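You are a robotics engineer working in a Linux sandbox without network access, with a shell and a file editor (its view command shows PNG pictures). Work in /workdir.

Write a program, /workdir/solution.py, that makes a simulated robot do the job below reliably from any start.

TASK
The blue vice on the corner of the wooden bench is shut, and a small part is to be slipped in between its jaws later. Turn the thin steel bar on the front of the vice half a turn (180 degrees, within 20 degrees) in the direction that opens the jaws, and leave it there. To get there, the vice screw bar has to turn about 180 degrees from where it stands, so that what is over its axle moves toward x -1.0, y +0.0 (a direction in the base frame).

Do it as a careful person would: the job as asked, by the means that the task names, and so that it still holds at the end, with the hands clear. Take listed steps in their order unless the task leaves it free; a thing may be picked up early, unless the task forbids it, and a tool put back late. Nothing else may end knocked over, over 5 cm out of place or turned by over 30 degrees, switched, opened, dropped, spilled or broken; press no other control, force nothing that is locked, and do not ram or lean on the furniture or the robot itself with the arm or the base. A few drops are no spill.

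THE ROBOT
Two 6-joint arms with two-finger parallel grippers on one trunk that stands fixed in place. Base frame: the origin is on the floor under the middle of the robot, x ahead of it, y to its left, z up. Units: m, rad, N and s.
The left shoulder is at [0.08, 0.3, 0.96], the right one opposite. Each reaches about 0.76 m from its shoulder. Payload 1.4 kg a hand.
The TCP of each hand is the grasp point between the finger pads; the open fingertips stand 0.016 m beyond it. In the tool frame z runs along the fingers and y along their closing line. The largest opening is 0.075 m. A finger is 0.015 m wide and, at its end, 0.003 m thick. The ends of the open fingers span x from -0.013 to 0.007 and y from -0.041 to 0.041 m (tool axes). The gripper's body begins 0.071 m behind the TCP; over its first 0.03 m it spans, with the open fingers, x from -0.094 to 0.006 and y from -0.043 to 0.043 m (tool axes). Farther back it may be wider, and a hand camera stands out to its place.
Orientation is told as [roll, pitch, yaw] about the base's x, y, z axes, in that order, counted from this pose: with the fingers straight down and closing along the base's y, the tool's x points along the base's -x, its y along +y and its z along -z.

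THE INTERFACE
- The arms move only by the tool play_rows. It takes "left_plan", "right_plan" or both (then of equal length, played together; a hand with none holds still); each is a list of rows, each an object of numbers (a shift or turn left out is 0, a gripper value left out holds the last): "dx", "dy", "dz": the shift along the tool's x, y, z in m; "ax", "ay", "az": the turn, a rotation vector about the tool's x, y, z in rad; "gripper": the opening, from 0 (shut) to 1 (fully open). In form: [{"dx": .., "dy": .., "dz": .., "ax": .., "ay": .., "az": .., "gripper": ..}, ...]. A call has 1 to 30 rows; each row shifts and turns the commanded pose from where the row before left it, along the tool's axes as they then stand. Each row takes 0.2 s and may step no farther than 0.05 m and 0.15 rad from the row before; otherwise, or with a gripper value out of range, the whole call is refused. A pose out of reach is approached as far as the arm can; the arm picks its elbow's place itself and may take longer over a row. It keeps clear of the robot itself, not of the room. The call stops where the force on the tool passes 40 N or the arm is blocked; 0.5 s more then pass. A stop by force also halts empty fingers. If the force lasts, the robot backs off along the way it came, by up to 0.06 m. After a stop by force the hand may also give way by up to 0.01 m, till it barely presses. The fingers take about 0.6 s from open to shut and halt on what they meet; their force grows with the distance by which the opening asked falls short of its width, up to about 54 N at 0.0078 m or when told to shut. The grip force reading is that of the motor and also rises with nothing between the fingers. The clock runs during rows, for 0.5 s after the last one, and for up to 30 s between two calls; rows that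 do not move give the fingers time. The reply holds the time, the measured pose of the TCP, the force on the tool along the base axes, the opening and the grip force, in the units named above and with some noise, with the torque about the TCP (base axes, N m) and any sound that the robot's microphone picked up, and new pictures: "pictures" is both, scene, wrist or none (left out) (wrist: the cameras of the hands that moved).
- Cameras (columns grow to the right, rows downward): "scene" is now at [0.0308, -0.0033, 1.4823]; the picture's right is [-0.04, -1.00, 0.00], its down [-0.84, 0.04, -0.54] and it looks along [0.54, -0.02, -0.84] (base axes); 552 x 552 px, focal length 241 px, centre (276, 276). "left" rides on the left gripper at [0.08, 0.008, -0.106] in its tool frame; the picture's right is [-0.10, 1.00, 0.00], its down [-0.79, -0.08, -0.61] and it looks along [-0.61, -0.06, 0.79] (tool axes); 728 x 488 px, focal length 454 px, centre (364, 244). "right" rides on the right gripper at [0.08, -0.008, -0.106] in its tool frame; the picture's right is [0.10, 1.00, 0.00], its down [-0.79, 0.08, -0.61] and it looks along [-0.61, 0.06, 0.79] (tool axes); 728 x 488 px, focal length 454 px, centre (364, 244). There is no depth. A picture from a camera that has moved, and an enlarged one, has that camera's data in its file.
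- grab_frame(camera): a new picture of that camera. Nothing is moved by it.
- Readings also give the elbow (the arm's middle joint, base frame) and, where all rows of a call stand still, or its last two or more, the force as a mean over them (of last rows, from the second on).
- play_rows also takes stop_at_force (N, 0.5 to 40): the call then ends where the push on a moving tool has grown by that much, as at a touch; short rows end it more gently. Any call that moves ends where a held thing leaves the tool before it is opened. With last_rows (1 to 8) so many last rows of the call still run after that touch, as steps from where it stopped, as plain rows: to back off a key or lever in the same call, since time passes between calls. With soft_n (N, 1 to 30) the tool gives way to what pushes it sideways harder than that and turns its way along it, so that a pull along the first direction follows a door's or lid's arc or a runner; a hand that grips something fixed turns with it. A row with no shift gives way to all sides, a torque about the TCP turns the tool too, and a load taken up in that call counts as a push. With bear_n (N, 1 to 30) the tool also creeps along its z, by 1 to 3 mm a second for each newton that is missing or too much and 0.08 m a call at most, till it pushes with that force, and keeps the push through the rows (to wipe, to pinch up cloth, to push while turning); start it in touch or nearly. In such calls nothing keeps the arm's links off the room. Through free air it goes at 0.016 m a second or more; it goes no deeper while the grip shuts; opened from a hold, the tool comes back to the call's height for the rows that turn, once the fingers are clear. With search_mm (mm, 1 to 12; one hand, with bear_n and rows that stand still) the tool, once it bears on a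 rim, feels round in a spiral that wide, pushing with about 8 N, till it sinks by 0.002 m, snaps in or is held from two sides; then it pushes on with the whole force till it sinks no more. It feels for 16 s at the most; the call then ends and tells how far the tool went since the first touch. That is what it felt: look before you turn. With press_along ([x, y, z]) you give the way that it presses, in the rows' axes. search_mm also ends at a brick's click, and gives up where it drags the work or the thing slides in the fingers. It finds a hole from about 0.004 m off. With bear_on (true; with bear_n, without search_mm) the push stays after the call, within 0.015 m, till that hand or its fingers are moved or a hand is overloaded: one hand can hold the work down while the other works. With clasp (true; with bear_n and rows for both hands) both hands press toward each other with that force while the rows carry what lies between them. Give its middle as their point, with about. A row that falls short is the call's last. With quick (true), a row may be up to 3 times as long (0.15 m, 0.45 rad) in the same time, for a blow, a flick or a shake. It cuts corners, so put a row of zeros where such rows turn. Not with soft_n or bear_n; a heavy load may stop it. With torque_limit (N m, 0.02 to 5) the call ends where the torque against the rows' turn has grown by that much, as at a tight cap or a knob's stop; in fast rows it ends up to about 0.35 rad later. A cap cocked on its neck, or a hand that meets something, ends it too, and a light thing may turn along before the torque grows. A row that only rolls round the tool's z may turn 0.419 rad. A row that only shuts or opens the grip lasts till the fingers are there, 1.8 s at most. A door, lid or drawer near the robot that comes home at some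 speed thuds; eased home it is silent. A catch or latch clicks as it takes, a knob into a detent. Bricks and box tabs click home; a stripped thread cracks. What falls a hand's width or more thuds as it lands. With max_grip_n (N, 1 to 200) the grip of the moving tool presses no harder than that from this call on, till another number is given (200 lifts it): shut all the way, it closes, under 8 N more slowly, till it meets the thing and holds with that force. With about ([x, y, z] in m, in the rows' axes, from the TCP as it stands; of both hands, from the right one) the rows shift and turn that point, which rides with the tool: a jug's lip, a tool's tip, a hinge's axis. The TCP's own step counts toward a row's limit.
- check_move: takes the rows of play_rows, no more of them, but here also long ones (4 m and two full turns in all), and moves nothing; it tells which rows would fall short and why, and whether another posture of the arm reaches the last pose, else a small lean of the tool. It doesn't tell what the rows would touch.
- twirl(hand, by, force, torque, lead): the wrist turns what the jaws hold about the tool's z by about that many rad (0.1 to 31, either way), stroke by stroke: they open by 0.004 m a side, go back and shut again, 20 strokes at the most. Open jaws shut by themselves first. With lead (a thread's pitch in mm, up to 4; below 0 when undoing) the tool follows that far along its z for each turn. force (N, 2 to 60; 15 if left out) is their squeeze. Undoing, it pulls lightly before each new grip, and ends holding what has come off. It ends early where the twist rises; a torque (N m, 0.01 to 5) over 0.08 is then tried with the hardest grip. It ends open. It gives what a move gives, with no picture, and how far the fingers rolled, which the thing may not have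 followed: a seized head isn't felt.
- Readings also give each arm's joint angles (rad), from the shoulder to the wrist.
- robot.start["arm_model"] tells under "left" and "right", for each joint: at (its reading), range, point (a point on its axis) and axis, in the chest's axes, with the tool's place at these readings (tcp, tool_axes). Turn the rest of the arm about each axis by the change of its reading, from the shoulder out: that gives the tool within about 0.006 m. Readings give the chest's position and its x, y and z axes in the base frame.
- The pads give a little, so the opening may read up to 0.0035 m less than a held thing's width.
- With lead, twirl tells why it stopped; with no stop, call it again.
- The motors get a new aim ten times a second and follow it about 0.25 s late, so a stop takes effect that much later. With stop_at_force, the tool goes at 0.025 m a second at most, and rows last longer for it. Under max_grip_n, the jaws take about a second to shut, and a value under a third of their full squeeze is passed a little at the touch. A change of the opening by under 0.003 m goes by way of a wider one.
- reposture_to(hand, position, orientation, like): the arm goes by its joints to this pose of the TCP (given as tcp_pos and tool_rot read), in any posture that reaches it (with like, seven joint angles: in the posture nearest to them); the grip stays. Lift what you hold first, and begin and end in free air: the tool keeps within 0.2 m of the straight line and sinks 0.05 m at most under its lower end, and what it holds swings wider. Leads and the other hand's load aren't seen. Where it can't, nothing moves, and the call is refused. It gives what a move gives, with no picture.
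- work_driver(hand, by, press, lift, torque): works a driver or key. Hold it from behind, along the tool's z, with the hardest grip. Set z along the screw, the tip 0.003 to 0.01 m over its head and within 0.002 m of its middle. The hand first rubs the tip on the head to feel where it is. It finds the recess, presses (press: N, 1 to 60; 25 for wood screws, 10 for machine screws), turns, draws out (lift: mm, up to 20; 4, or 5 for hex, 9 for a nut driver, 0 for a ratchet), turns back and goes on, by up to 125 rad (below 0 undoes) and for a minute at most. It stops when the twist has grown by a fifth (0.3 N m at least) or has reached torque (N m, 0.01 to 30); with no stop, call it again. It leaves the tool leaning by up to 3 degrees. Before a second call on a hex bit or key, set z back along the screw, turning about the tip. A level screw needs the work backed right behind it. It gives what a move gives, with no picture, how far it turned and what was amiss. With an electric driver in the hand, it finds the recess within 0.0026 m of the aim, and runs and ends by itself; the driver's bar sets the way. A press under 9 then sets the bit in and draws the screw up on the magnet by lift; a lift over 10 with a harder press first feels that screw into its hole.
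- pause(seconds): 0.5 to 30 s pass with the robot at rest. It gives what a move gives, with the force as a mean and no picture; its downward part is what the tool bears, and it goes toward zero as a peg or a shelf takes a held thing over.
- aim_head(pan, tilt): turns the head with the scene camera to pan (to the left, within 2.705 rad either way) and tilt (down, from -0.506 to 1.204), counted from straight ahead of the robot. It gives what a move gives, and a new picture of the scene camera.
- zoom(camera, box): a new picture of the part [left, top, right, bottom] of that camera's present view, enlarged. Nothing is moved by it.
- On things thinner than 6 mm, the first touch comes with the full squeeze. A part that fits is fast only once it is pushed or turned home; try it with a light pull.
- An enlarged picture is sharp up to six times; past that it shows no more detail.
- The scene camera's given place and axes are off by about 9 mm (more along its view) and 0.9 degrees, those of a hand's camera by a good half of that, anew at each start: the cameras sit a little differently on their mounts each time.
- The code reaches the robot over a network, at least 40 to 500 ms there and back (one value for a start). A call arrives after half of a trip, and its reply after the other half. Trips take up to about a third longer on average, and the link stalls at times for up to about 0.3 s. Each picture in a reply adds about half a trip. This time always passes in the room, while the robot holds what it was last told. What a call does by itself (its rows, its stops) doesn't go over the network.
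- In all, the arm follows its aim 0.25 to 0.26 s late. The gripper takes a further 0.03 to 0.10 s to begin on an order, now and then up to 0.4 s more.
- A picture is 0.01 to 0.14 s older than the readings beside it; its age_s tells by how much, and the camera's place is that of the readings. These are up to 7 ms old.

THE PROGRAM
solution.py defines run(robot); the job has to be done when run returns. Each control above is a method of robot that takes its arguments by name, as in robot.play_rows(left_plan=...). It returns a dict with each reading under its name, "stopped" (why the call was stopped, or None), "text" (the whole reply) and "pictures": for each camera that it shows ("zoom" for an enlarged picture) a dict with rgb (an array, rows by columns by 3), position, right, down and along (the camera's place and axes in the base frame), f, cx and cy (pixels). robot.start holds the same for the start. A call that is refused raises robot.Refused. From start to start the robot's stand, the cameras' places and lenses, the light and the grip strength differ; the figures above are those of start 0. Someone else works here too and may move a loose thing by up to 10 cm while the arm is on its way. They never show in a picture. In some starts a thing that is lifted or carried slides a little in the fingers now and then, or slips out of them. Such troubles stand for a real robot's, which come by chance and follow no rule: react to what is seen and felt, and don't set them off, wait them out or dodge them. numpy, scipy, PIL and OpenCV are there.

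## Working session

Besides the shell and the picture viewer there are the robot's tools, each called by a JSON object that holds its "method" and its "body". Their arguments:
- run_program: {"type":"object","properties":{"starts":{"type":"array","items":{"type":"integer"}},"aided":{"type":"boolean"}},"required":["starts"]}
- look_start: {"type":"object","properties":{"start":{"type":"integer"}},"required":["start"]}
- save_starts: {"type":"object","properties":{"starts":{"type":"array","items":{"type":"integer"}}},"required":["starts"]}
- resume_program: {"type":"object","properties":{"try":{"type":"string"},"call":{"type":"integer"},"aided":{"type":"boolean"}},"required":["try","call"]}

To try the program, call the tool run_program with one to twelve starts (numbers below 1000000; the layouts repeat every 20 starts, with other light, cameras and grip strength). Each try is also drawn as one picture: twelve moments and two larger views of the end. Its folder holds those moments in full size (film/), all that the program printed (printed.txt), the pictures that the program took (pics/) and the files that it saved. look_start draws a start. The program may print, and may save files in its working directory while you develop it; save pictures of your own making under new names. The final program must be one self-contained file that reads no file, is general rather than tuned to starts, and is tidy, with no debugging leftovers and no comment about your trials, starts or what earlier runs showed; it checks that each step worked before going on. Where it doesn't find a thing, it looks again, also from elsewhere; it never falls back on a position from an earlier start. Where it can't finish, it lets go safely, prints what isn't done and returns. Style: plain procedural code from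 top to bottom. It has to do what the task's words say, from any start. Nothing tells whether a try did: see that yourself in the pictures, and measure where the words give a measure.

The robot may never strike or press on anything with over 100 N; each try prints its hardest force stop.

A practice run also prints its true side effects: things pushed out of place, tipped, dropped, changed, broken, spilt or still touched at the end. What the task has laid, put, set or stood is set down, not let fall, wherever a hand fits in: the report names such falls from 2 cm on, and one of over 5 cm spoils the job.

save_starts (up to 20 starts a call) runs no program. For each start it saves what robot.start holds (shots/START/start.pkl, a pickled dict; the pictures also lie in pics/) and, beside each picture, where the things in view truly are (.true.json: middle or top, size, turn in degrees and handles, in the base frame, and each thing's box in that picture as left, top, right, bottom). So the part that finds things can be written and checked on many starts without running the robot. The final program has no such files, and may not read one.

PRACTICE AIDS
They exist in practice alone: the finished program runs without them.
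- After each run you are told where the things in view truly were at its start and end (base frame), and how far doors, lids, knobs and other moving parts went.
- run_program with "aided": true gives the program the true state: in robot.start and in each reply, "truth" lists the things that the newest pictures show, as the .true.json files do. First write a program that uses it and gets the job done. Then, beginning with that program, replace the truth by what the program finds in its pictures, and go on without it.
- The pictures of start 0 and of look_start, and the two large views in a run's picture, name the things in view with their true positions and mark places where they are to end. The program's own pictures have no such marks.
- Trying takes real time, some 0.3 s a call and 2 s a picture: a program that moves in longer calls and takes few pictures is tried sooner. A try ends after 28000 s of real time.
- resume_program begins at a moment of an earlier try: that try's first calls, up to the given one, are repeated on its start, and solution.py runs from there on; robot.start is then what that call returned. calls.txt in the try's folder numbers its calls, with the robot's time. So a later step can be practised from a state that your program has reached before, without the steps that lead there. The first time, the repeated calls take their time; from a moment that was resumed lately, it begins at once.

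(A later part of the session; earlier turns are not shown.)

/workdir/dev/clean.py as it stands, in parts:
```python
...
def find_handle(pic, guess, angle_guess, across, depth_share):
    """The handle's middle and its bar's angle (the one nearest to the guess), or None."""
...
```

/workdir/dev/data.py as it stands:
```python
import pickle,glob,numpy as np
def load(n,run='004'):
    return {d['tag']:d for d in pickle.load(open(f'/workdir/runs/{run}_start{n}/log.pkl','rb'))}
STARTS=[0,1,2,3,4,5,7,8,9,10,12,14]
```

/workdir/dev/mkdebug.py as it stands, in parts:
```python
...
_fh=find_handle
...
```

```bash
cd /workdir && cat dev/clean.py
```

```text
"""Open the blue vice by half a turn of its bar.

The head camera finds the vice and its handle. The right hand lines up on the handle with its own
camera, grips it in the middle, where the bar runs through the screw's hub, and rolls about the screw.
The bar's angle is measured in pictures before, during and after the turn.
"""
import cv2
import numpy as np
from scipy.spatial.transform import Rotation

# The screw lies along the base's y. Angles count about -y, so that what is over the axle moves toward -x.
TURN_WANTED = np.pi
TURN_AIM = np.radians(2.5)
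TURN_GOOD = np.radians(8)
TURN_PART = np.radians(47)

# Tool axes (columns) with the fingers along the screw and closing upright, across a level bar: roll 0.
FACING_VICE = np.array([[-1.0, 0.0, 0.0], [0.0, 0.0, 1.0], [0.0, 1.0, 0.0]]).T
FINGERS_DOWN = np.diag([-1.0, 1.0, -1.0])
ROLL_RANGE = np.radians([-15, 195])

# Places of the TCP, counted from the handle's middle (base axes).
VIEWPOINTS = np.array([[-0.045, -0.09, 0.0], [-0.075, -0.10, 0.025], [-0.02, -0.10, -0.025]])
BEFORE_HUB = np.array([0.0, -0.05, 0.0])
ON_HUB = np.array([0.0, -0.005, 0.0])

HEAD_POSES = [(0.2, 0.9), (0.6, 0.8), (-0.2, 0.8), (0.2, 0.5)]
RIGHT_SHOULDER, ARM_REACH = np.array([0.08, -0.3, 0.96]), 0.76

# The handle's shape. Its frame: origin where the bar crosses the screw, x along the bar, z into the vice.
HUB_RADIUS, HUB_FRONT, HUB_BACK = 0.0147, -0.011, 0.0165
BAR_RADIUS = 0.0046
KNOB_AT, KNOB_RADIUS = 0.0745, 0.0064
# Spots on the blue front jaw, behind and over the hub, from the handle's middle (base axes).
JAW_SPOTS = np.array([[x, 0.022, z] for x in (-0.012, 0.0, 0.012) for z in (0.026, 0.034)])

# Outline of the open finger on the tool's +y side as the hand's camera sees it (tool frame).
FINGER_OUTLINE = np.array([[-0.0260, 0.0375, -0.0060], [-0.0074, 0.0375, 0.0160], [0.0050, 0.0375, 0.0160],
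                           [0.0045, 0.0405, 0.0160], [0.0045, 0.0445, -0.0114], [0.0046, 0.0527, -0.0320]])

EDGE_DIRECTIONS = 12
GOOD_FIT = 0.52


# ---------------------------------------------------------------- geometry

def unit(v):
    return v / np.linalg.norm(v, axis=-1, keepdims=True)


def turn_matrix(rotvec):
    return Rotation.from_rotvec(rotvec).as_matrix()


def rolled(angle):
    return FACING_VICE @ turn_matrix([0.0, 0.0, -angle])


def roll_of(axes, near, period):
    """The turn of a frame about the screw; of the angles a period apart, the one nearest to a given one."""
    angle = np.arctan2(-axes[2, 0], -axes[0, 0])
    return near + (angle - near + period / 2) % period - period / 2


def tool_pose(reply):
    axes = Rotation.from_euler("xyz", reply["right_tool_rot"]).as_matrix() @ FINGERS_DOWN
    return np.array(reply["right_tcp_pos"]), axes


def hand_roll(axes):
    return roll_of(axes, ROLL_RANGE.mean(), 2 * np.pi)


def camera_axes(pic):
    return np.column_stack([pic["right"], pic["down"], pic["along"]])


def project(pic, points):
    local = (points - pic["position"]) @ camera_axes(pic)
    return pic["f"] * local[..., :2] / np.maximum(local[..., 2:], 1e-3) + [pic["cx"] - 0.5, pic["cy"] - 0.5]


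def pixel_rays(pic, pixels):
    flat = (pixels - np.array([pic["cx"] - 0.5, pic["cy"] - 0.5])) / pic["f"]
    return unit(np.concatenate([flat, np.ones_like(flat[..., :1])], axis=-1) @ camera_axes(pic).T)


# ---------------------------------------------------------------- outlines: points with their tangents

def join(parts):
    return np.vstack([points for points, _ in parts]), np.vstack([tangents for _, tangents in parts])


def line(start, end, count):
    steps = (np.arange(count)[:, None] + 0.5) / count
    return start + steps * (end - start), np.tile(unit(end - start), (count, 1))


def arc(centre, middle, side, radius, half_angle, count):
    angles = ((np.arange(count)[:, None] + 0.5) / count * 2 - 1) * half_angle
    return (centre + radius * (np.cos(angles) * middle + np.sin(angles) * side),
            np.cos(angles) * side - np.sin(angles) * middle)


def cylinder_sides(eye, start, end, radius, count):
    axis = unit(end - start)
    toward = eye - start - (eye - start) @ axis * axis
    lean = min(radius / np.linalg.norm(toward), 1.0)
    side = np.cross(axis, unit(toward)) * np.sqrt(1 - lean ** 2)
    rims = [radius * (lean * unit(toward) + sign * side) for sign in (-1, 1)]
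    return [line(start + rim, end + rim, count) for rim in rims]


def hub_outline(eye, centre, axes):
    axis = axes[:, 2]
    toward = unit(eye - centre - (eye - centre) @ axis * axis)
    side = np.cross(axis, toward)
    front, back = centre + HUB_FRONT * axis, centre + HUB_BACK * axis
    return join(cylinder_sides(eye, front, back, HUB_RADIUS, 9)
                + [arc(front, -toward, side, HUB_RADIUS, 1.5, 26), arc(back, toward, side, HUB_RADIUS, 1.2, 10)])


def bar_outline(eye, centre, axes):
    parts = []
    for way in (axes[:, 0], -axes[:, 0]):
        knob = centre + KNOB_AT * way
        side = unit(np.cross(way, eye - knob))
        parts += cylinder_sides(eye, centre + 1.4 * HUB_RADIUS * way, knob - 1.2 * KNOB_RADIUS * way, BAR_RADIUS, 14)
        parts.append(arc(knob, unit(np.cross(eye - knob, side)), side, KNOB_RADIUS, 2.1, 12))
    return join(parts)


def handle_outline(eye, centre, axes):
    """Hub and bar together, without what the one hides of the other."""
    points, tangents = join([hub_outline(eye, centre, axes), bar_outline(eye, centre, axes)])
    sight_lines = points[:, None] + np.arange(0.002, 0.05, 0.002)[:, None] * unit(eye - points)[:, None]
    x, y, z = np.moveaxis((sight_lines - centre) @ axes, 2, 0)
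    in_hub = (np.hypot(x, y) < 0.97 * HUB_RADIUS) & (z > HUB_FRONT) & (z < HUB_BACK)
    in_bar = (np.hypot(y, z) < 0.95 * BAR_RADIUS) & (np.abs(x) < KNOB_AT - KNOB_RADIUS)
    shown = ~(in_hub | in_bar).any(axis=1)
    return points[shown], tangents[shown]


def fingers_outline(_eye, centre, axes):
    parts = []
    for mirror in ([1, 1, 1], [1, -1, 1]):
        corners = centre + (FINGER_OUTLINE * mirror) @ axes.T
        parts += [line(a, b, int(np.linalg.norm(b - a) / 0.0012)) for a, b in zip(corners, corners[1:])]
    return join(parts)


# ---------------------------------------------------------------- fitting outlines to a picture

def blue_mask(rgb):
    red, green, blue = np.moveaxis(cv2.GaussianBlur(rgb.astype(np.float32), (0, 0), 0.8), 2, 0)
    return ((blue > 1.45 * red + 6) & (blue > 1.2 * green + 3)).astype(np.uint8)


def edge_maps(rgb):
    """One layer for each direction: the picture's contrast across edges that face that way."""
    image = cv2.GaussianBlur(rgb.astype(np.float32), (0, 0), 1.1)
    gain = 1 / (16 * np.sqrt(cv2.GaussianBlur(image, (0, 0), 8) + 5))
    gx, gy = gain * cv2.Sobel(image, cv2.CV_32F, 1, 0), gain * cv2.Sobel(image, cv2.CV_32F, 0, 1)
    xx, xy, yy = (gx * gx).sum(axis=2), (gx * gy).sum(axis=2), (gy * gy).sum(axis=2)
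    layers = []
    for angle in np.arange(EDGE_DIRECTIONS) * np.pi / EDGE_DIRECTIONS:
        c, s = float(np.cos(angle)), float(np.sin(angle))
        across = np.maximum(xx * c * c + 2 * xy * c * s + yy * s * s, 0)
        along = np.maximum(xx + yy - across, 0)
        layers.append(np.maximum(np.sqrt(across) - np.sqrt(along), 0))
    return np.array(layers)


def edge_evidence(edges):
    """Edge contrast brought to between 0 and 1 and widened a little, for a coarse search."""
    wide = np.array([cv2.dilate(layer, np.ones((3, 3), np.uint8)) for layer in edges])
    return wide / (wide + 0.2)


def sample(maps, layers, pixels, outside):
    col, row = np.rint(pixels[..., 0]).astype(int), np.rint(pixels[..., 1]).astype(int)
    inside = (col >= 0) & (col < maps.shape[2]) & (row >= 0) & (row < maps.shape[1])
    return np.where(inside, maps[layers, row * inside, col * inside], outside)


def edge_normals(pic, points, tangents):
    along = project(pic, points + 1e-4 * tangents) - project(pic, points)
    angles = np.arctan2(-along[:, 0], along[:, 1])
    layers = np.rint(angles / np.pi * EDGE_DIRECTIONS).astype(int) % EDGE_DIRECTIONS
    return np.column_stack([np.cos(angles), np.sin(angles)]), layers


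def search_grid(pic, guess, across, depth_share):
    """Places round a guess: a fine raster across the line of sight, at distances some 3 % apart."""
    distance = np.linalg.norm(guess - pic["position"])
    sight = unit(guess - pic["position"])
    first = unit(np.cross(sight, pic["down"]))
    steps = np.arange(-across / distance, across / distance, 3.5 / pic["f"])
    depths = distance * np.exp(np.arange(-depth_share, depth_share + 0.001, 0.03))
    a, b, depth = (grid.reshape(-1, 1) for grid in np.meshgrid(steps, steps, depths))
    return pic["position"] + depth * unit(sight + a * first + b * np.cross(sight, first))


def outline_scores(pic, evidence, outline, shifts):
    points, tangents = outline
    _, layers = edge_normals(pic, points, tangents)
    return np.concatenate([sample(evidence, layers, project(pic, points + part[:, None]), 0.3).mean(axis=1)
                           for part in np.array_split(shifts, 1 + len(shifts) // 4000)])


def snap_outline(pic, edges, outline_of, centre, axes, slack):
    """Shift an outline onto the nearest edges, and turn it by up to about slack round each of its axes.

    Gives its centre, its axes and the share of it that then lies on edges.
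    """
    stiffness = np.r_[np.full(3, 1 / 0.01 ** 2), 4 / np.square(slack)]
    turned = np.zeros(3)
    for reach in (6, 5, 4, 3, 3, 2, 2):
        points, tangents = outline_of(pic["position"], centre, axes)
        pixels = project(pic, points)
        normals, layers = edge_normals(pic, points, tangents)

        offsets = np.arange(-reach - 1, reach + 2)
        profile = sample(edges, layers[:, None], pixels[:, None] + offsets[:, None] * normals[:, None], np.nan)
        seen = np.isfinite(profile).all(axis=1)
        profile = np.nan_to_num(profile)
        before, middle, after = profile[:, :-2], profile[:, 1:-1], profile[:, 2:]
        peaks = middle / (middle + 0.1) * ((middle >= before) & (middle >= after))
        best = np.argmax(peaks * np.exp(-0.5 * (offsets[1:-1] / reach) ** 2), axis=1)
        pick = np.arange(len(points)), best
        bend = np.minimum(before[pick] - 2 * middle[pick] + after[pick], -1e-6)
        miss = offsets[1:-1][best] + np.clip(0.5 * (before[pick] - after[pick]) / bend, -0.5, 0.5)
        clarity = seen * peaks[pick]

        weight = clarity / (1 + (2 * miss / reach) ** 2)
        motions = list(np.eye(3)) + [np.cross(axis, points - centre) for axis in axes.T]
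        slopes = np.column_stack([((project(pic, points + 1e-5 * motion) - pixels) * normals).sum(axis=1) / 1e-5
                                  for motion in motions])
        step = np.linalg.solve(slopes.T @ (weight[:, None] * slopes) + np.diag(stiffness),
                               slopes.T @ (weight * miss) - stiffness * np.r_[0, 0, 0, turned])
        centre, axes, turned = centre + step[:3], axes @ turn_matrix(step[3:]), turned + step[3:]
    return centre, axes, clarity[np.abs(miss) < 1.6].sum() / max(seen.sum(), 0.75 * len(seen))


def find_handle(pic, guess, angle_guess, across, depth_share):
    """The handle's middle and its bar's angle (the one nearest to the guess), or None."""
    eye = pic["position"]
    edges = edge_maps(pic["rgb"])
    evidence = edge_evidence(edges)

    places = search_grid(pic, guess, across, depth_share)
    on_jaw = sample(blue_mask(pic["rgb"])[None], 0, project(pic, places[:, None] + JAW_SPOTS), 0).mean(axis=1)
    hub_scores = outline_scores(pic, evidence, hub_outline(eye, guess, FACING_VICE), places - guess) + 0.3 * on_jaw
    likely = np.argsort(-hub_scores)[:1500]
    places, hub_scores = places[likely], hub_scores[likely]

    turns = [rolled(angle) for angle in angle_guess + np.radians(np.arange(-90, 90, 3))]
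    bar_scores = np.array([outline_scores(pic, evidence, bar_outline(eye, guess, turn), places - guess)
                           for turn in turns])
    ranking = np.argsort(-(hub_scores + 1.2 * bar_scores), axis=None)[:20]
    fits = [snap_outline(pic, edges, handle_outline, places[place], turns[turn], [0.035, 0.035, 0.3])
            for turn, place in zip(*np.unravel_index(ranking, bar_scores.shape))]
    centre, axes, share = max(fits, key=lambda fit: fit[2])
    return (centre, roll_of(axes, angle_guess, np.pi)) if share >= GOOD_FIT else None


def find_camera_mount(reply):
    """The hand camera's place and axes in the tool frame, from where it sees the open fingers, or None."""
    pic = reply["pictures"]["right"]
    tcp, axes = tool_pose(reply)
    edges = edge_maps(pic["rgb"])
    places = search_grid(pic, tcp, 0.02, 0.09)
    scores = outline_scores(pic, edge_evidence(edges), fingers_outline(pic["position"], tcp, axes), places - tcp)
    fits = [snap_outline(pic, edges, fingers_outline, places[index], axes, [0.008, 0.008, 0.008])
            for index in np.argsort(-scores)[:4]]
    tcp, axes, share = max(fits, key=lambda fit: fit[2])
    return (axes.T @ (pic["position"] - tcp), axes.T @ camera_axes(pic)) if share >= 0.7 else None


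def hand_picture(reply, mount):
    """The hand camera's picture with the camera put where it sits against the fingers."""
    tcp, axes = tool_pose(reply)
    right, down, along = (axes @ mount[1]).T
    return dict(reply["pictures"]["right"], position=tcp + axes @ mount[0], right=right, down=down, along=along)


def blue_fronts(pic):
    """For the largest blue patches in a picture, the pixel at their end toward -y, where a handle would be."""
    mask = cv2.morphologyEx(blue_mask(pic["rgb"]), cv2.MORPH_CLOSE, np.ones((5, 5), np.uint8))
    _, labels, stats, _ = cv2.connectedComponentsWithStats(mask)
    areas = stats[1:, cv2.CC_STAT_AREA]
    fronts = []
    for index in np.argsort(-areas)[:3]:
        if areas[index] >= 150:
            pixels = np.argwhere(labels == index + 1)[:, ::-1]
            rays = pixel_rays(pic, pixels)
            sideways = np.arctan2(rays[:, 1], -rays[:, 2])
            fronts.append(pixels[sideways < np.percentile(sideways, 0.5) + 2.5 / pic["f"]].mean(axis=0))
    return fronts


# ---------------------------------------------------------------- moving the right hand

def move_hand(robot, reply, position, axes, **options):
    """Take the hand in a straight line from where the reply has it, rolling the way that the wrist allows."""
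    start, start_axes = tool_pose(reply)
    start_roll, roll = hand_roll(start_axes), hand_roll(axes)
    start_lean = rolled(start_roll).T @ start_axes
    lean = Rotation.from_matrix(start_lean.T @ rolled(roll).T @ axes).as_rotvec()
    distance = np.linalg.norm(position - start)
    turn = abs(roll - start_roll) + np.linalg.norm(lean)
    count = int(np.clip(np.ceil(max(distance / 0.02, turn / 0.125)), 2, 29))
    frames = [rolled(start_roll + share * (roll - start_roll)) @ start_lean @ turn_matrix(share * lean)
              for share in np.linspace(0, 1, count + 1)]
    rows = []
    for frame, following in zip(frames, frames[1:]):
        step = np.r_[frame.T @ (position - start) / count, Rotation.from_matrix(frame.T @ following).as_rotvec()]
        rows.append(dict(zip(("dx", "dy", "dz", "ax", "ay", "az"), step.tolist())))
    return robot.play_rows(right_plan=rows + [{}], **options)


def move_freely(robot, reply, position, axes, **options):
    """A move through free air, which nothing should stop."""
    reply = move_hand(robot, reply, position, axes, **options)
    if reply["stopped"]:
        raise RuntimeError(f"the hand was stopped on its way ({reply['stopped']})")
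    return reply


def holds_hub(reply):
    return abs(reply["right_grip_width"] - 2 * HUB_RADIUS) < 0.004 and reply["right_finger_force"] > 15


def let_go(robot):
    """Open the fingers and draw them straight back off the handle."""
    for _ in range(3):
        if robot.play_rows(right_plan=[{"gripper": 1.0}])["right_grip_width"] > 0.07:
            return robot.play_rows(right_plan=[{"dz": -0.0125}] * 4)
    raise RuntimeError("the fingers do not open")


# ---------------------------------------------------------------- the steps of the job

def spot_with_head(robot, pic):
    """Enlarge the front of each blue thing till one shows the handle; gives its middle and the box, or None."""
    half = int(0.19 * pic["f"])
    height, width = pic["rgb"].shape[:2]
    for pixel in blue_fronts(pic):
        col, row = np.clip(pixel, half, [width - half, height - half]).astype(int).tolist()
        box = [col - half, row - half, col + half, row + half]
        enlarged = robot.zoom(camera="scene", box=box)["pictures"]["zoom"]
        guess = pic["position"] + ARM_REACH * pixel_rays(pic, pixel) - [0.0, HUB_BACK, 0.0]
        found = find_handle(enlarged, guess, 0.0, 0.05, 0.36)
        if found and np.linalg.norm(found[0] - RIGHT_SHOULDER) < ARM_REACH:
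            return found[0], box
    return None


def view_with_hand(robot, reply, mount, hub, angle):
    """Look at the handle from in front, from one viewpoint after another till it is found."""
    for offset in VIEWPOINTS:
        reply = move_freely(robot, reply, hub + offset, FACING_VICE, pictures="wrist")
        mount = mount or find_camera_mount(reply)
        found = mount and find_handle(hand_picture(reply, mount), hub, angle, 0.06, 0.3)
        if found:
            return reply, mount, found
    return reply, mount, None


def locate_handle(robot):
    """Find the handle with the head and then with the hand; where either fails, look again another way."""
    reply, mount, pic = robot.start, None, robot.start["pictures"]["scene"]
    for head_pose in [None] + HEAD_POSES:
        if head_pose:
            pic = robot.aim_head(pan=head_pose[0], tilt=head_pose[1])["pictures"]["scene"]
        spotted = spot_with_head(robot, pic)
        if spotted:
            reply, mount, found = view_with_hand(robot, reply, mount, spotted[0], 0.0)
            if found:
                return reply, mount, found, spotted
    raise RuntimeError("the vice's bar was not found")


def choose_roll(angle, goal):
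    """The roll with the fingers across the bar that leaves the wrist the most of the turn still needed."""
    rolls = sorted((angle + half_turns * np.pi for half_turns in range(-2, 3)), key=abs)
    rolls = [roll for roll in rolls if ROLL_RANGE[0] <= roll <= ROLL_RANGE[1]]
    return max(rolls, key=lambda roll: round(abs(np.clip(roll + goal - angle, *ROLL_RANGE) - roll), 2))


def grip_handle(robot, reply, mount, hub, angle, roll):
    """Line the open fingers up on the handle's middle and shut them; gives the reply and what was last seen."""
    reply = move_freely(robot, reply, hub + BEFORE_HUB, rolled(roll), pictures="wrist")
    found = find_handle(hand_picture(reply, mount), hub, angle, 0.03, 0.15)
    for allowed_miss in (0.003, 0.004, 0.005, 0.007):
        if not found:
            break
        reply = move_hand(robot, reply, found[0] + ON_HUB, rolled(roll), stop_at_force=20, pictures="wrist")
        found = find_handle(hand_picture(reply, mount), *found, 0.02, 0.12)
        if found and np.abs(found[0] + ON_HUB - tool_pose(reply)[0]).max() < allowed_miss:
            reply = robot.play_rows(right_plan=[{"gripper": 0.0}, {}], pictures="wrist")
            return reply, find_handle(hand_picture(reply, mount), *found, 0.02, 0.12) or found
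    return reply, (hub, angle)


def turn_handle(robot, reply, mount, hub, angle, goal):
    """Roll the hand about the screw, part by part, and measure the bar after each; gives the bar's angle."""
    for _ in range(8):
        tcp, axes = tool_pose(reply)
        roll = hand_roll(axes)
        left = np.clip(roll + goal - angle, *ROLL_RANGE) - roll
        if abs(left) < TURN_AIM:
            break
        part = left / np.ceil(abs(left) / TURN_PART)
        count = int(np.ceil(abs(part) / 0.1))
        reply = robot.play_rows(right_plan=[{"az": float(-part / count)}] * count + [{}],
                                about=(axes.T @ (hub - tcp)).tolist(), torque_limit=1.5, pictures="wrist")
        angle += hand_roll(tool_pose(reply)[1]) - roll
        found = find_handle(hand_picture(reply, mount), hub, angle, 0.02, 0.12)
        hub, angle = found or (hub, angle)
        if reply["stopped"] or not found or not holds_hub(reply):
            print(f"The turn was cut short: {reply['stopped'] or 'the handle is not where it was held'}.")
            break
    return angle


def jaw_travel(robot, hub_before, box):
    """How far the head camera sees the handle, which rides on the front jaw, come out; None if it can't."""
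    pic = robot.zoom(camera="scene", box=box)["pictures"]["zoom"]
    found = find_handle(pic, hub_before, 0.0, 0.015, 0.06)
    if not found:
        return None
    distance = np.linalg.norm(hub_before - pic["position"])
    return hub_before[1] - (pic["position"] + distance * unit(found[0] - pic["position"]))[1]


def open_vice(robot):
    reply, mount, (hub, angle), spotted = locate_handle(robot)
    start_angle, goal = angle, angle + TURN_WANTED

    for _ in range(5):
        reply, (hub, angle) = grip_handle(robot, reply, mount, hub, angle, choose_roll(angle, goal))
        if holds_hub(reply):
            angle = turn_handle(robot, reply, mount, hub, angle, goal)
        else:
            print("The handle was not gripped.")
        reply, mount, found = view_with_hand(robot, let_go(robot), mount, hub, angle)
        if not found:
            raise RuntimeError(f"the bar was lost from sight, turned by about {np.degrees(angle - start_angle):.0f}"
                               " of 180 degrees")
        hub, angle = found
        if abs(goal - angle) < TURN_GOOD:
            break

    move_freely(robot, reply, *tool_pose(robot.start))
    verdict = "Done" if abs(goal - angle) < TURN_GOOD else "Not done"
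    print(f"{verdict}: the bar is turned by {np.degrees(angle - start_angle):.0f} degrees of the 180 wanted.")
    travel = jaw_travel(robot, *spotted)
    if travel is None or travel < 0.001:
        print("The head camera could not confirm that the jaws have opened.")
    else:
        print(f"The jaws have opened by {1000 * travel:.1f} mm.")


def run(robot):
    try:
        open_vice(robot)
    except (RuntimeError, robot.Refused) as trouble:
        print(f"Not finished: {trouble}.")
        try:
            let_go(robot)
        except (RuntimeError, robot.Refused) as trouble:
            print(f"The hand could not be drawn back: {trouble}.")
```

```bash
cd /workdir && cat dev/mkdebug.py; cat dev/t7.py; ls runs; for f in runs/006_start*/trace.txt; do echo $f; grep find $f; done
```

```text
# builds solution.py = dev/clean.py + logging wrappers (development only)
import sys
s=open('/workdir/dev/clean.py').read()
extra=open(sys.argv[1]).read() if len(sys.argv)>1 else ''
s+='''

_log=open('trace.txt','w')
_snap=snap_outline; _best=[0]
def snap_outline(*a):
    r=_snap(*a); _best[0]=max(_best[0],r[2]); return r
_fh=find_handle
def find_handle(pic,guess,ag,across,ds):
    import time
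    _best[0]=0; t=time.process_time(); r=_fh(pic,guess,ag,across,ds)
    print('  find',across,'score %.2f'%_best[0],r and (np.round(r[0]*1000,1).tolist(),round(float(np.degrees(r[1])),1)),'%.1fs'%(time.process_time()-t),file=_log,flush=True)
    return r
class _R:
    def __init__(s,r): s.r=r; s.start=r.start; s.Refused=r.Refused
    def __getattr__(s,n):
        def f(**k):
            r=getattr(s.r,n)(**k)
            if 'right_tcp_pos' in r:
                p,R=tool_pose(r)
                print(n,len(k.get('right_plan',[])),r['time_s'],np.round(p*1000,1).tolist(),'roll %.1f'%np.degrees(hand_roll(R)),'z',np.round(np.degrees(R[[0,2],2]),1).tolist(),'F',r['right_force'],'T',r['right_ft_torque'],r['right_grip_width'],r['right_finger_force'],'q6',r['right_joint angles'][5],r['stopped'],file=_log,flush=True)
            return r
        return f
_run=run
def run(robot):
    _run(_R(robot))
'''+extra
open('/workdir/solution.py','w').write(s)
import sys,pickle,json; sys.path.insert(0,'/workdir/dev')
import clean as C, numpy as np, cv2
from data import *
best=[0];sn=C.snap_outline
def snap(*a):
    r=sn(*a);best[0]=max(best[0],r[2]);return r
C.snap_outline=snap
def sc(*a):
    best[0]=0;C.find_handle(*a);return round(float(best[0]),2)
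neg=[];negs=[]
for n in STARTS[:8]:
    L=load(n);pic=L['look']['pictures']['right'];c=np.array(L['look']['bar']['centre'])
    for d in ([0,0,-0.11],[0.13,0,0.0],[0,0,0.11]): neg.append(sc(pic,c+d,0,0.06,0.3))
    pic=L['zoom0']['pictures']['zoom']
    for d in ([0,0.08,0],[0,0.12,0.0],[-0.09,0.09,0]): negs.append(sc(pic,c+d,0,0.045,0.36))
print('wrist, wrong place',sorted(neg)[::-1]);print('head, wrong place',sorted(negs)[::-1])
for n in range(20):
    s=pickle.load(open(f'/workdir/shots/{n}/start.pkl','rb'));pic=s['pictures']['scene']
    b=[t for t in json.load(open(f'/workdir/shots/{n}/pics/000_scene.true.json'))['things'] if t['name']=='vice screw bar'][0]
    f=C.blue_fronts(pic);g=pic['position']+0.76*C.pixel_rays(pic,f[0])-[0,C.HUB_BACK,0]
    d=np.array(b['centre'])-pic['position'];d=C.unit(d)*0.76+pic['position']
    print(len(f),round(1000*np.linalg.norm(g-d)),end=' | ')
002_start1
003_start0
004_start0
004_start1
004_start10
004_start12
004_start14
004_start2
004_start3
004_start4
004_start5
004_start7
004_start8
004_start9
005_start14
005_start4
005_start5
006_start100
006_start101
006_start102
006_start103
006_start104
006_start107
006_start108
006_start111
006_start115
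006_start116
runs/006_start100/trace.txt
  find 0.05 score 0.78 ([487.4, 157.8, 912.9], 1.4) 3.0s
  find 0.06 score 0.76 ([480.6, 160.5, 931.3], 3.6) 2.5s
  find 0.03 score 0.79 ([480.7, 161.4, 929.6], 3.7) 1.9s
  find 0.02 score 0.79 ([478.2, 160.7, 930.0], 3.7) 2.1s
  find 0.02 score 0.78 ([479.4, 162.2, 930.5], 3.7) 2.2s
  find 0.02 score 0.72 ([483.8, 165.9, 935.0], 46.0) 1.9s
  find 0.02 score 0.76 ([481.4, 158.3, 933.3], 91.5) 2.1s
  find 0.02 score 0.69 ([480.9, 156.0, 934.6], 140.7) 1.9s
  find 0.02 score 0.72 ([477.0, 156.0, 935.5], 183.8) 1.9s
  find 0.06 score 0.73 ([485.3, 156.5, 932.5], 184.2) 2.8s
  find 0.015 score 0.83 ([487.6, 154.8, 912.7], 1.9) 2.3s
runs/006_start101/trace.txt
  find 0.05 score 0.86 ([524.2, 56.8, 935.4], 0.3) 2.5s
  find 0.06 score 0.78 ([536.0, 48.1, 920.0], -1.8) 3.0s
  find 0.03 score 0.81 ([539.1, 47.2, 922.4], -1.7) 2.2s
  find 0.02 score 0.82 ([540.1, 46.3, 922.8], -1.6) 1.9s
  find 0.02 score 0.80 ([540.9, 47.0, 923.0], -1.6) 2.1s
  find 0.02 score 0.76 ([541.4, 49.3, 925.6], 42.0) 2.4s
  find 0.02 score 0.73 ([537.6, 50.0, 926.9], 86.2) 1.7s
  find 0.02 score 0.69 ([534.5, 49.0, 923.3], 133.2) 1.9s
  find 0.02 score 0.74 ([535.3, 47.1, 918.9], 175.7) 1.7s
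  find 0.06 score 0.75 ([538.1, 41.9, 920.5], 176.3) 3.1s
  find 0.015 score 0.85 ([522.4, 53.6, 937.5], -1.8) 1.9s
runs/006_start102/trace.txt
  find 0.05 score 0.86 ([440.7, 105.9, 922.7], 0.0) 2.9s
  find 0.06 score 0.71 ([434.5, 105.5, 927.8], -1.4) 2.6s
  find 0.03 score 0.78 ([433.6, 106.6, 929.3], -1.2) 2.0s
  find 0.02 score 0.75 ([433.1, 106.6, 930.1], -1.3) 2.2s
  find 0.02 score 0.80 ([432.7, 106.3, 929.9], -1.3) 2.3s
  find 0.02 score 0.71 ([435.4, 110.0, 933.6], 39.7) 2.1s
  find 0.02 score 0.70 ([430.1, 101.2, 928.3], 86.6) 2.0s
  find 0.02 score 0.66 ([428.2, 103.5, 929.3], 134.5) 2.2s
  find 0.02 score 0.80 ([426.6, 103.6, 927.2], 178.3) 1.9s
  find 0.06 score 0.72 ([436.7, 101.6, 927.3], 179.1) 2.4s
  find 0.015 score 0.87 ([441.0, 103.0, 922.2], 0.5) 2.1s
runs/006_start103/trace.txt
  find 0.05 score 0.83 ([489.6, 105.5, 905.8], 0.5) 2.8s
  find 0.06 score 0.80 ([490.6, 105.5, 924.4], -3.9) 2.8s
  find 0.03 score 0.83 ([488.2, 104.7, 928.3], -3.5) 2.1s
  find 0.02 score 0.82 ([487.9, 104.4, 928.9], -3.6) 2.1s
  find 0.02 score 0.78 ([488.1, 105.0, 928.7], -3.5) 1.6s
  find 0.02 score 0.77 ([488.9, 108.4, 931.7], 36.9) 1.5s
  find 0.02 score 0.79 ([483.9, 99.5, 925.4], 82.9) 2.1s
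  find 0.02 score 0.76 ([483.5, 100.4, 924.3], 132.8) 1.9s
  find 0.02 score 0.82 ([481.6, 103.3, 922.1], 175.4) 2.5s
  find 0.06 score 0.81 ([489.0, 98.8, 924.0], 175.8) 2.0s
  find 0.015 score 0.83 ([491.2, 102.8, 903.7], 0.3) 1.9s
runs/006_start104/trace.txt
  find 0.05 score 0.82 ([479.3, 130.6, 930.2], 1.0) 3.0s
  find 0.06 score 0.78 ([470.8, 153.8, 938.8], 3.5) 2.1s
  find 0.03 score 0.79 ([472.3, 155.1, 937.4], 3.6) 2.0s
  find 0.02 score 0.78 ([471.0, 153.4, 937.1], 3.3) 2.2s
  find 0.02 score 0.81 ([471.9, 154.2, 937.4], 3.5) 2.3s
  find 0.02 score 0.75 ([475.4, 157.8, 942.3], 47.6) 2.0s
  find 0.02 score 0.70 ([471.8, 156.7, 945.1], 91.7) 2.1s
  find 0.02 score 0.70 ([470.5, 151.5, 941.8], 139.2) 1.8s
  find 0.02 score 0.74 ([468.0, 149.8, 941.7], 184.3) 2.2s
  find 0.06 score 0.73 ([472.8, 148.9, 939.2], 184.8) 2.4s
  find 0.015 score 0.80 ([475.3, 126.5, 935.0], 1.9) 2.1s
runs/006_start107/trace.txt
  find 0.05 score 0.85 ([491.4, 99.3, 920.6], 0.9) 2.5s
  find 0.06 score 0.76 ([473.9, 101.1, 935.2], -1.0) 2.9s
  find 0.03 score 0.76 ([473.3, 99.5, 935.9], -1.0) 2.1s
  find 0.02 score 0.73 ([474.2, 99.9, 936.5], -1.1) 2.0s
  find 0.02 score 0.77 ([473.5, 99.4, 936.6], -1.1) 2.1s
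  find 0.02 score 0.67 ([475.9, 103.8, 940.4], 42.0) 2.3s
  find 0.02 score 0.72 ([471.9, 96.4, 935.1], 85.2) 1.5s
  find 0.02 score 0.67 ([472.7, 95.8, 934.3], 135.0) 1.7s
  find 0.02 score 0.73 ([468.6, 98.9, 934.1], 179.8) 2.0s
  find 0.06 score 0.70 ([473.5, 94.4, 934.2], 180.7) 2.7s
  find 0.015 score 0.86 ([491.2, 96.2, 920.8], 2.7) 2.0s
runs/006_start108/trace.txt
  find 0.05 score 0.79 ([492.4, 176.2, 921.7], 0.9) 2.2s
  find 0.06 score 0.77 ([475.6, 152.2, 937.4], -1.2) 3.1s
  find 0.03 score 0.79 ([474.3, 152.2, 938.0], -1.0) 2.3s
  find 0.02 score 0.76 ([474.9, 151.7, 937.9], -1.2) 2.0s
  find 0.02 score 0.78 ([474.2, 151.3, 938.1], -1.0) 2.2s
  find 0.02 score 0.71 ([475.8, 153.8, 940.4], 41.4) 2.1s
  find 0.02 score 0.75 ([472.1, 147.1, 935.8], 85.3) 1.6s
  find 0.02 score 0.71 ([471.7, 148.2, 937.1], 135.3) 1.7s
  find 0.02 score 0.74 ([468.2, 150.3, 935.6], 178.8) 2.1s
  find 0.06 score 0.73 ([475.0, 146.8, 936.3], 179.7) 3.1s
  find 0.015 score 0.84 ([494.1, 173.7, 919.6], 2.1) 1.9s
runs/006_start111/trace.txt
  find 0.05 score 0.81 ([490.8, 104.4, 930.9], 1.0) 3.0s
  find 0.06 score 0.77 ([467.5, 100.3, 934.7], 3.5) 2.7s
  find 0.03 score 0.73 ([468.4, 99.1, 934.4], 3.6) 2.2s
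  find 0.02 score 0.75 ([472.9, 101.4, 935.4], 3.1) 2.2s
  find 0.02 score 0.76 ([470.9, 99.4, 934.8], 3.2) 2.2s
  find 0.02 score 0.76 ([469.5, 97.7, 934.8], 3.2) 2.4s
  find 0.02 score 0.69 ([474.6, 105.3, 943.0], 47.7) 1.8s
  find 0.02 score 0.71 ([470.7, 96.9, 938.2], 91.8) 2.0s
  find 0.02 score 0.70 ([469.0, 96.5, 939.5], 139.1) 2.3s
  find 0.02 score 0.74 ([464.3, 97.8, 938.7], 185.5) 2.0s
  find 0.06 score 0.72 ([467.0, 92.2, 935.4], 186.8) 2.4s
  find 0.015 score 0.83 ([488.6, 101.0, 933.6], 4.2) 2.0s
runs/006_start115/trace.txt
  find 0.05 score 0.79 ([482.9, 89.7, 925.8], 0.3) 2.7s
  find 0.06 score 0.77 ([488.3, 106.5, 923.1], -0.0) 2.9s
  find 0.03 score 0.75 ([488.8, 107.6, 924.1], 0.2) 2.3s
  find 0.02 score 0.80 ([488.4, 107.5, 924.9], 0.1) 2.2s
  find 0.02 score 0.80 ([488.7, 107.4, 924.9], 0.1) 2.1s
  find 0.02 score 0.73 ([490.7, 109.0, 928.3], 41.8) 2.0s
  find 0.02 score 0.73 ([487.0, 102.5, 924.7], 87.3) 1.9s
  find 0.02 score 0.72 ([486.3, 101.9, 925.3], 137.4) 2.3s
  find 0.02 score 0.80 ([483.0, 103.6, 924.0], 178.1) 2.0s
  find 0.06 score 0.76 ([489.9, 100.6, 923.4], 178.8) 2.6s
  find 0.015 score 0.85 ([485.0, 87.1, 923.1], 0.2) 2.0s
runs/006_start116/trace.txt
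  find 0.05 score 0.84 ([478.8, 98.2, 937.7], 0.6) 2.8s
  find 0.06 score 0.75 ([490.2, 100.8, 916.2], -6.1) 3.0s
  find 0.03 score 0.77 ([494.2, 101.4, 922.3], -6.0) 2.1s
  find 0.02 score 0.84 ([493.3, 101.1, 923.9], -5.9) 2.0s
  find 0.02 score 0.79 ([494.0, 101.5, 924.1], -5.8) 2.3s
  find 0.02 score 0.74 ([492.8, 103.5, 925.7], 34.9) 1.6s
  find 0.02 score 0.75 ([487.8, 97.2, 919.6], 80.9) 1.6s
  find 0.02 score 0.74 ([487.5, 99.0, 916.8], 130.5) 1.7s
  find 0.02 score 0.84 ([487.9, 100.2, 913.1], 171.1) 1.6s
  find 0.02 score 0.80 ([488.0, 100.3, 912.9], 174.1) 2.2s
  find 0.06 score 0.76 ([493.3, 96.5, 918.1], 174.4) 2.8s
  find 0.015 score 0.85 ([477.0, 94.8, 939.9], 1.0) 2.3s
```

```bash
cd /workdir && python3 - <<'EOF'
s=open('dev/clean.py').read()
def rep(a,b,n=1):
    global s
    assert s.count(a)==n,(a,s.count(a))
    s=s.replace(a,b)
rep('''EDGE_DIRECTIONS = 12
GOOD_FIT = 0.52
''','''# Searches round a guess: how far across the line of sight, how far along it (as a share of the distance),
# and how much of the handle's outline must then lie on edges. The wider the search, the more is asked.
HEAD_SEARCH = (0.05, 0.36, 0.66)
WIDE_SEARCH = (0.06, 0.30, 0.63)
NEAR_SEARCH = (0.03, 0.15, 0.58)
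CLOSE_SEARCH = (0.02, 0.12, 0.52)
EDGE_DIRECTIONS = 12
''')
rep('''def find_handle(pic, guess, angle_guess, across, depth_share):
    """The handle's middle and its bar's angle (the one nearest to the guess), or None."""
    eye = pic["position"]
''','''def find_handle(pic, guess, angle_guess, search):
    """The handle's middle and its bar's angle (the one nearest to the guess), or None."""
    across, depth_share, share_needed = search
    eye = pic["position"]
''')
rep('if share >= GOOD_FIT else None','if share >= share_needed else None')
rep('0.0, 0.05, 0.36)','0.0, HEAD_SEARCH)')
rep('angle, 0.06, 0.3)','angle, WIDE_SEARCH)')
rep('angle, 0.03, 0.15)','angle, NEAR_SEARCH)')
rep('*found, 0.02, 0.12)','*found, CLOSE_SEARCH)',2)
rep('angle, 0.02, 0.12)','angle, CLOSE_SEARCH)')
rep('0.0, 0.015, 0.06)','0.0, CLOSE_SEARCH)')
open('dev/clean.py','w').write(s)
m=open('dev/mkdebug.py').read()
m=m.replace("def find_handle(pic,guess,ag,across,ds):","def find_handle(pic,guess,ag,search):").replace("_fh(pic,guess,ag,across,ds)","_fh(pic,guess,ag,search)").replace("'  find',across,","'  find',search[0],")
open('dev/mkdebug.py','w').write(m)
EOF
cat > dev/fault1.py <<'EOF'

# fault injection: first stroke is cut short at a chosen angle
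import os
_cut={'n':0}
_th=turn_handle
_CUTS=[30,60,90,120,150,165]
def turn_handle(robot, reply, mount, hub, angle, goal):
    _cut['n']+=1
    if _cut['n']==1:
        k=int(abs(robot.start['right_tcp_pos'][0]*1e4+robot.start['left_tcp_pos'][1]*1e4+robot.start['right_force'][0]*10))%len(_CUTS)
        print('CUT at',_CUTS[k])
        return _th(robot, reply, mount, hub, angle, angle+np.radians(_CUTS[k]))
    return _th(robot, reply, mount, hub, angle, goal)
EOF
python3 dev/mkdebug.py dev/fault1.py && python3 -c "import ast;ast.parse(open('solution.py').read())"; ls runs/006_start100 runs/006_start100/film
```

```text
runs/006_start100:
calls.txt
film
film.png
pics
printed.txt
solution.py
trace.txt

runs/006_start100/film:
00_0s.png
01_8s.png
02_8s.png
03_17s.png
04_26s.png
05_35s.png
06_35s.png
07_43s.png
08_50s.png
09_57s.png
10_57s.png
11_58s.png
```

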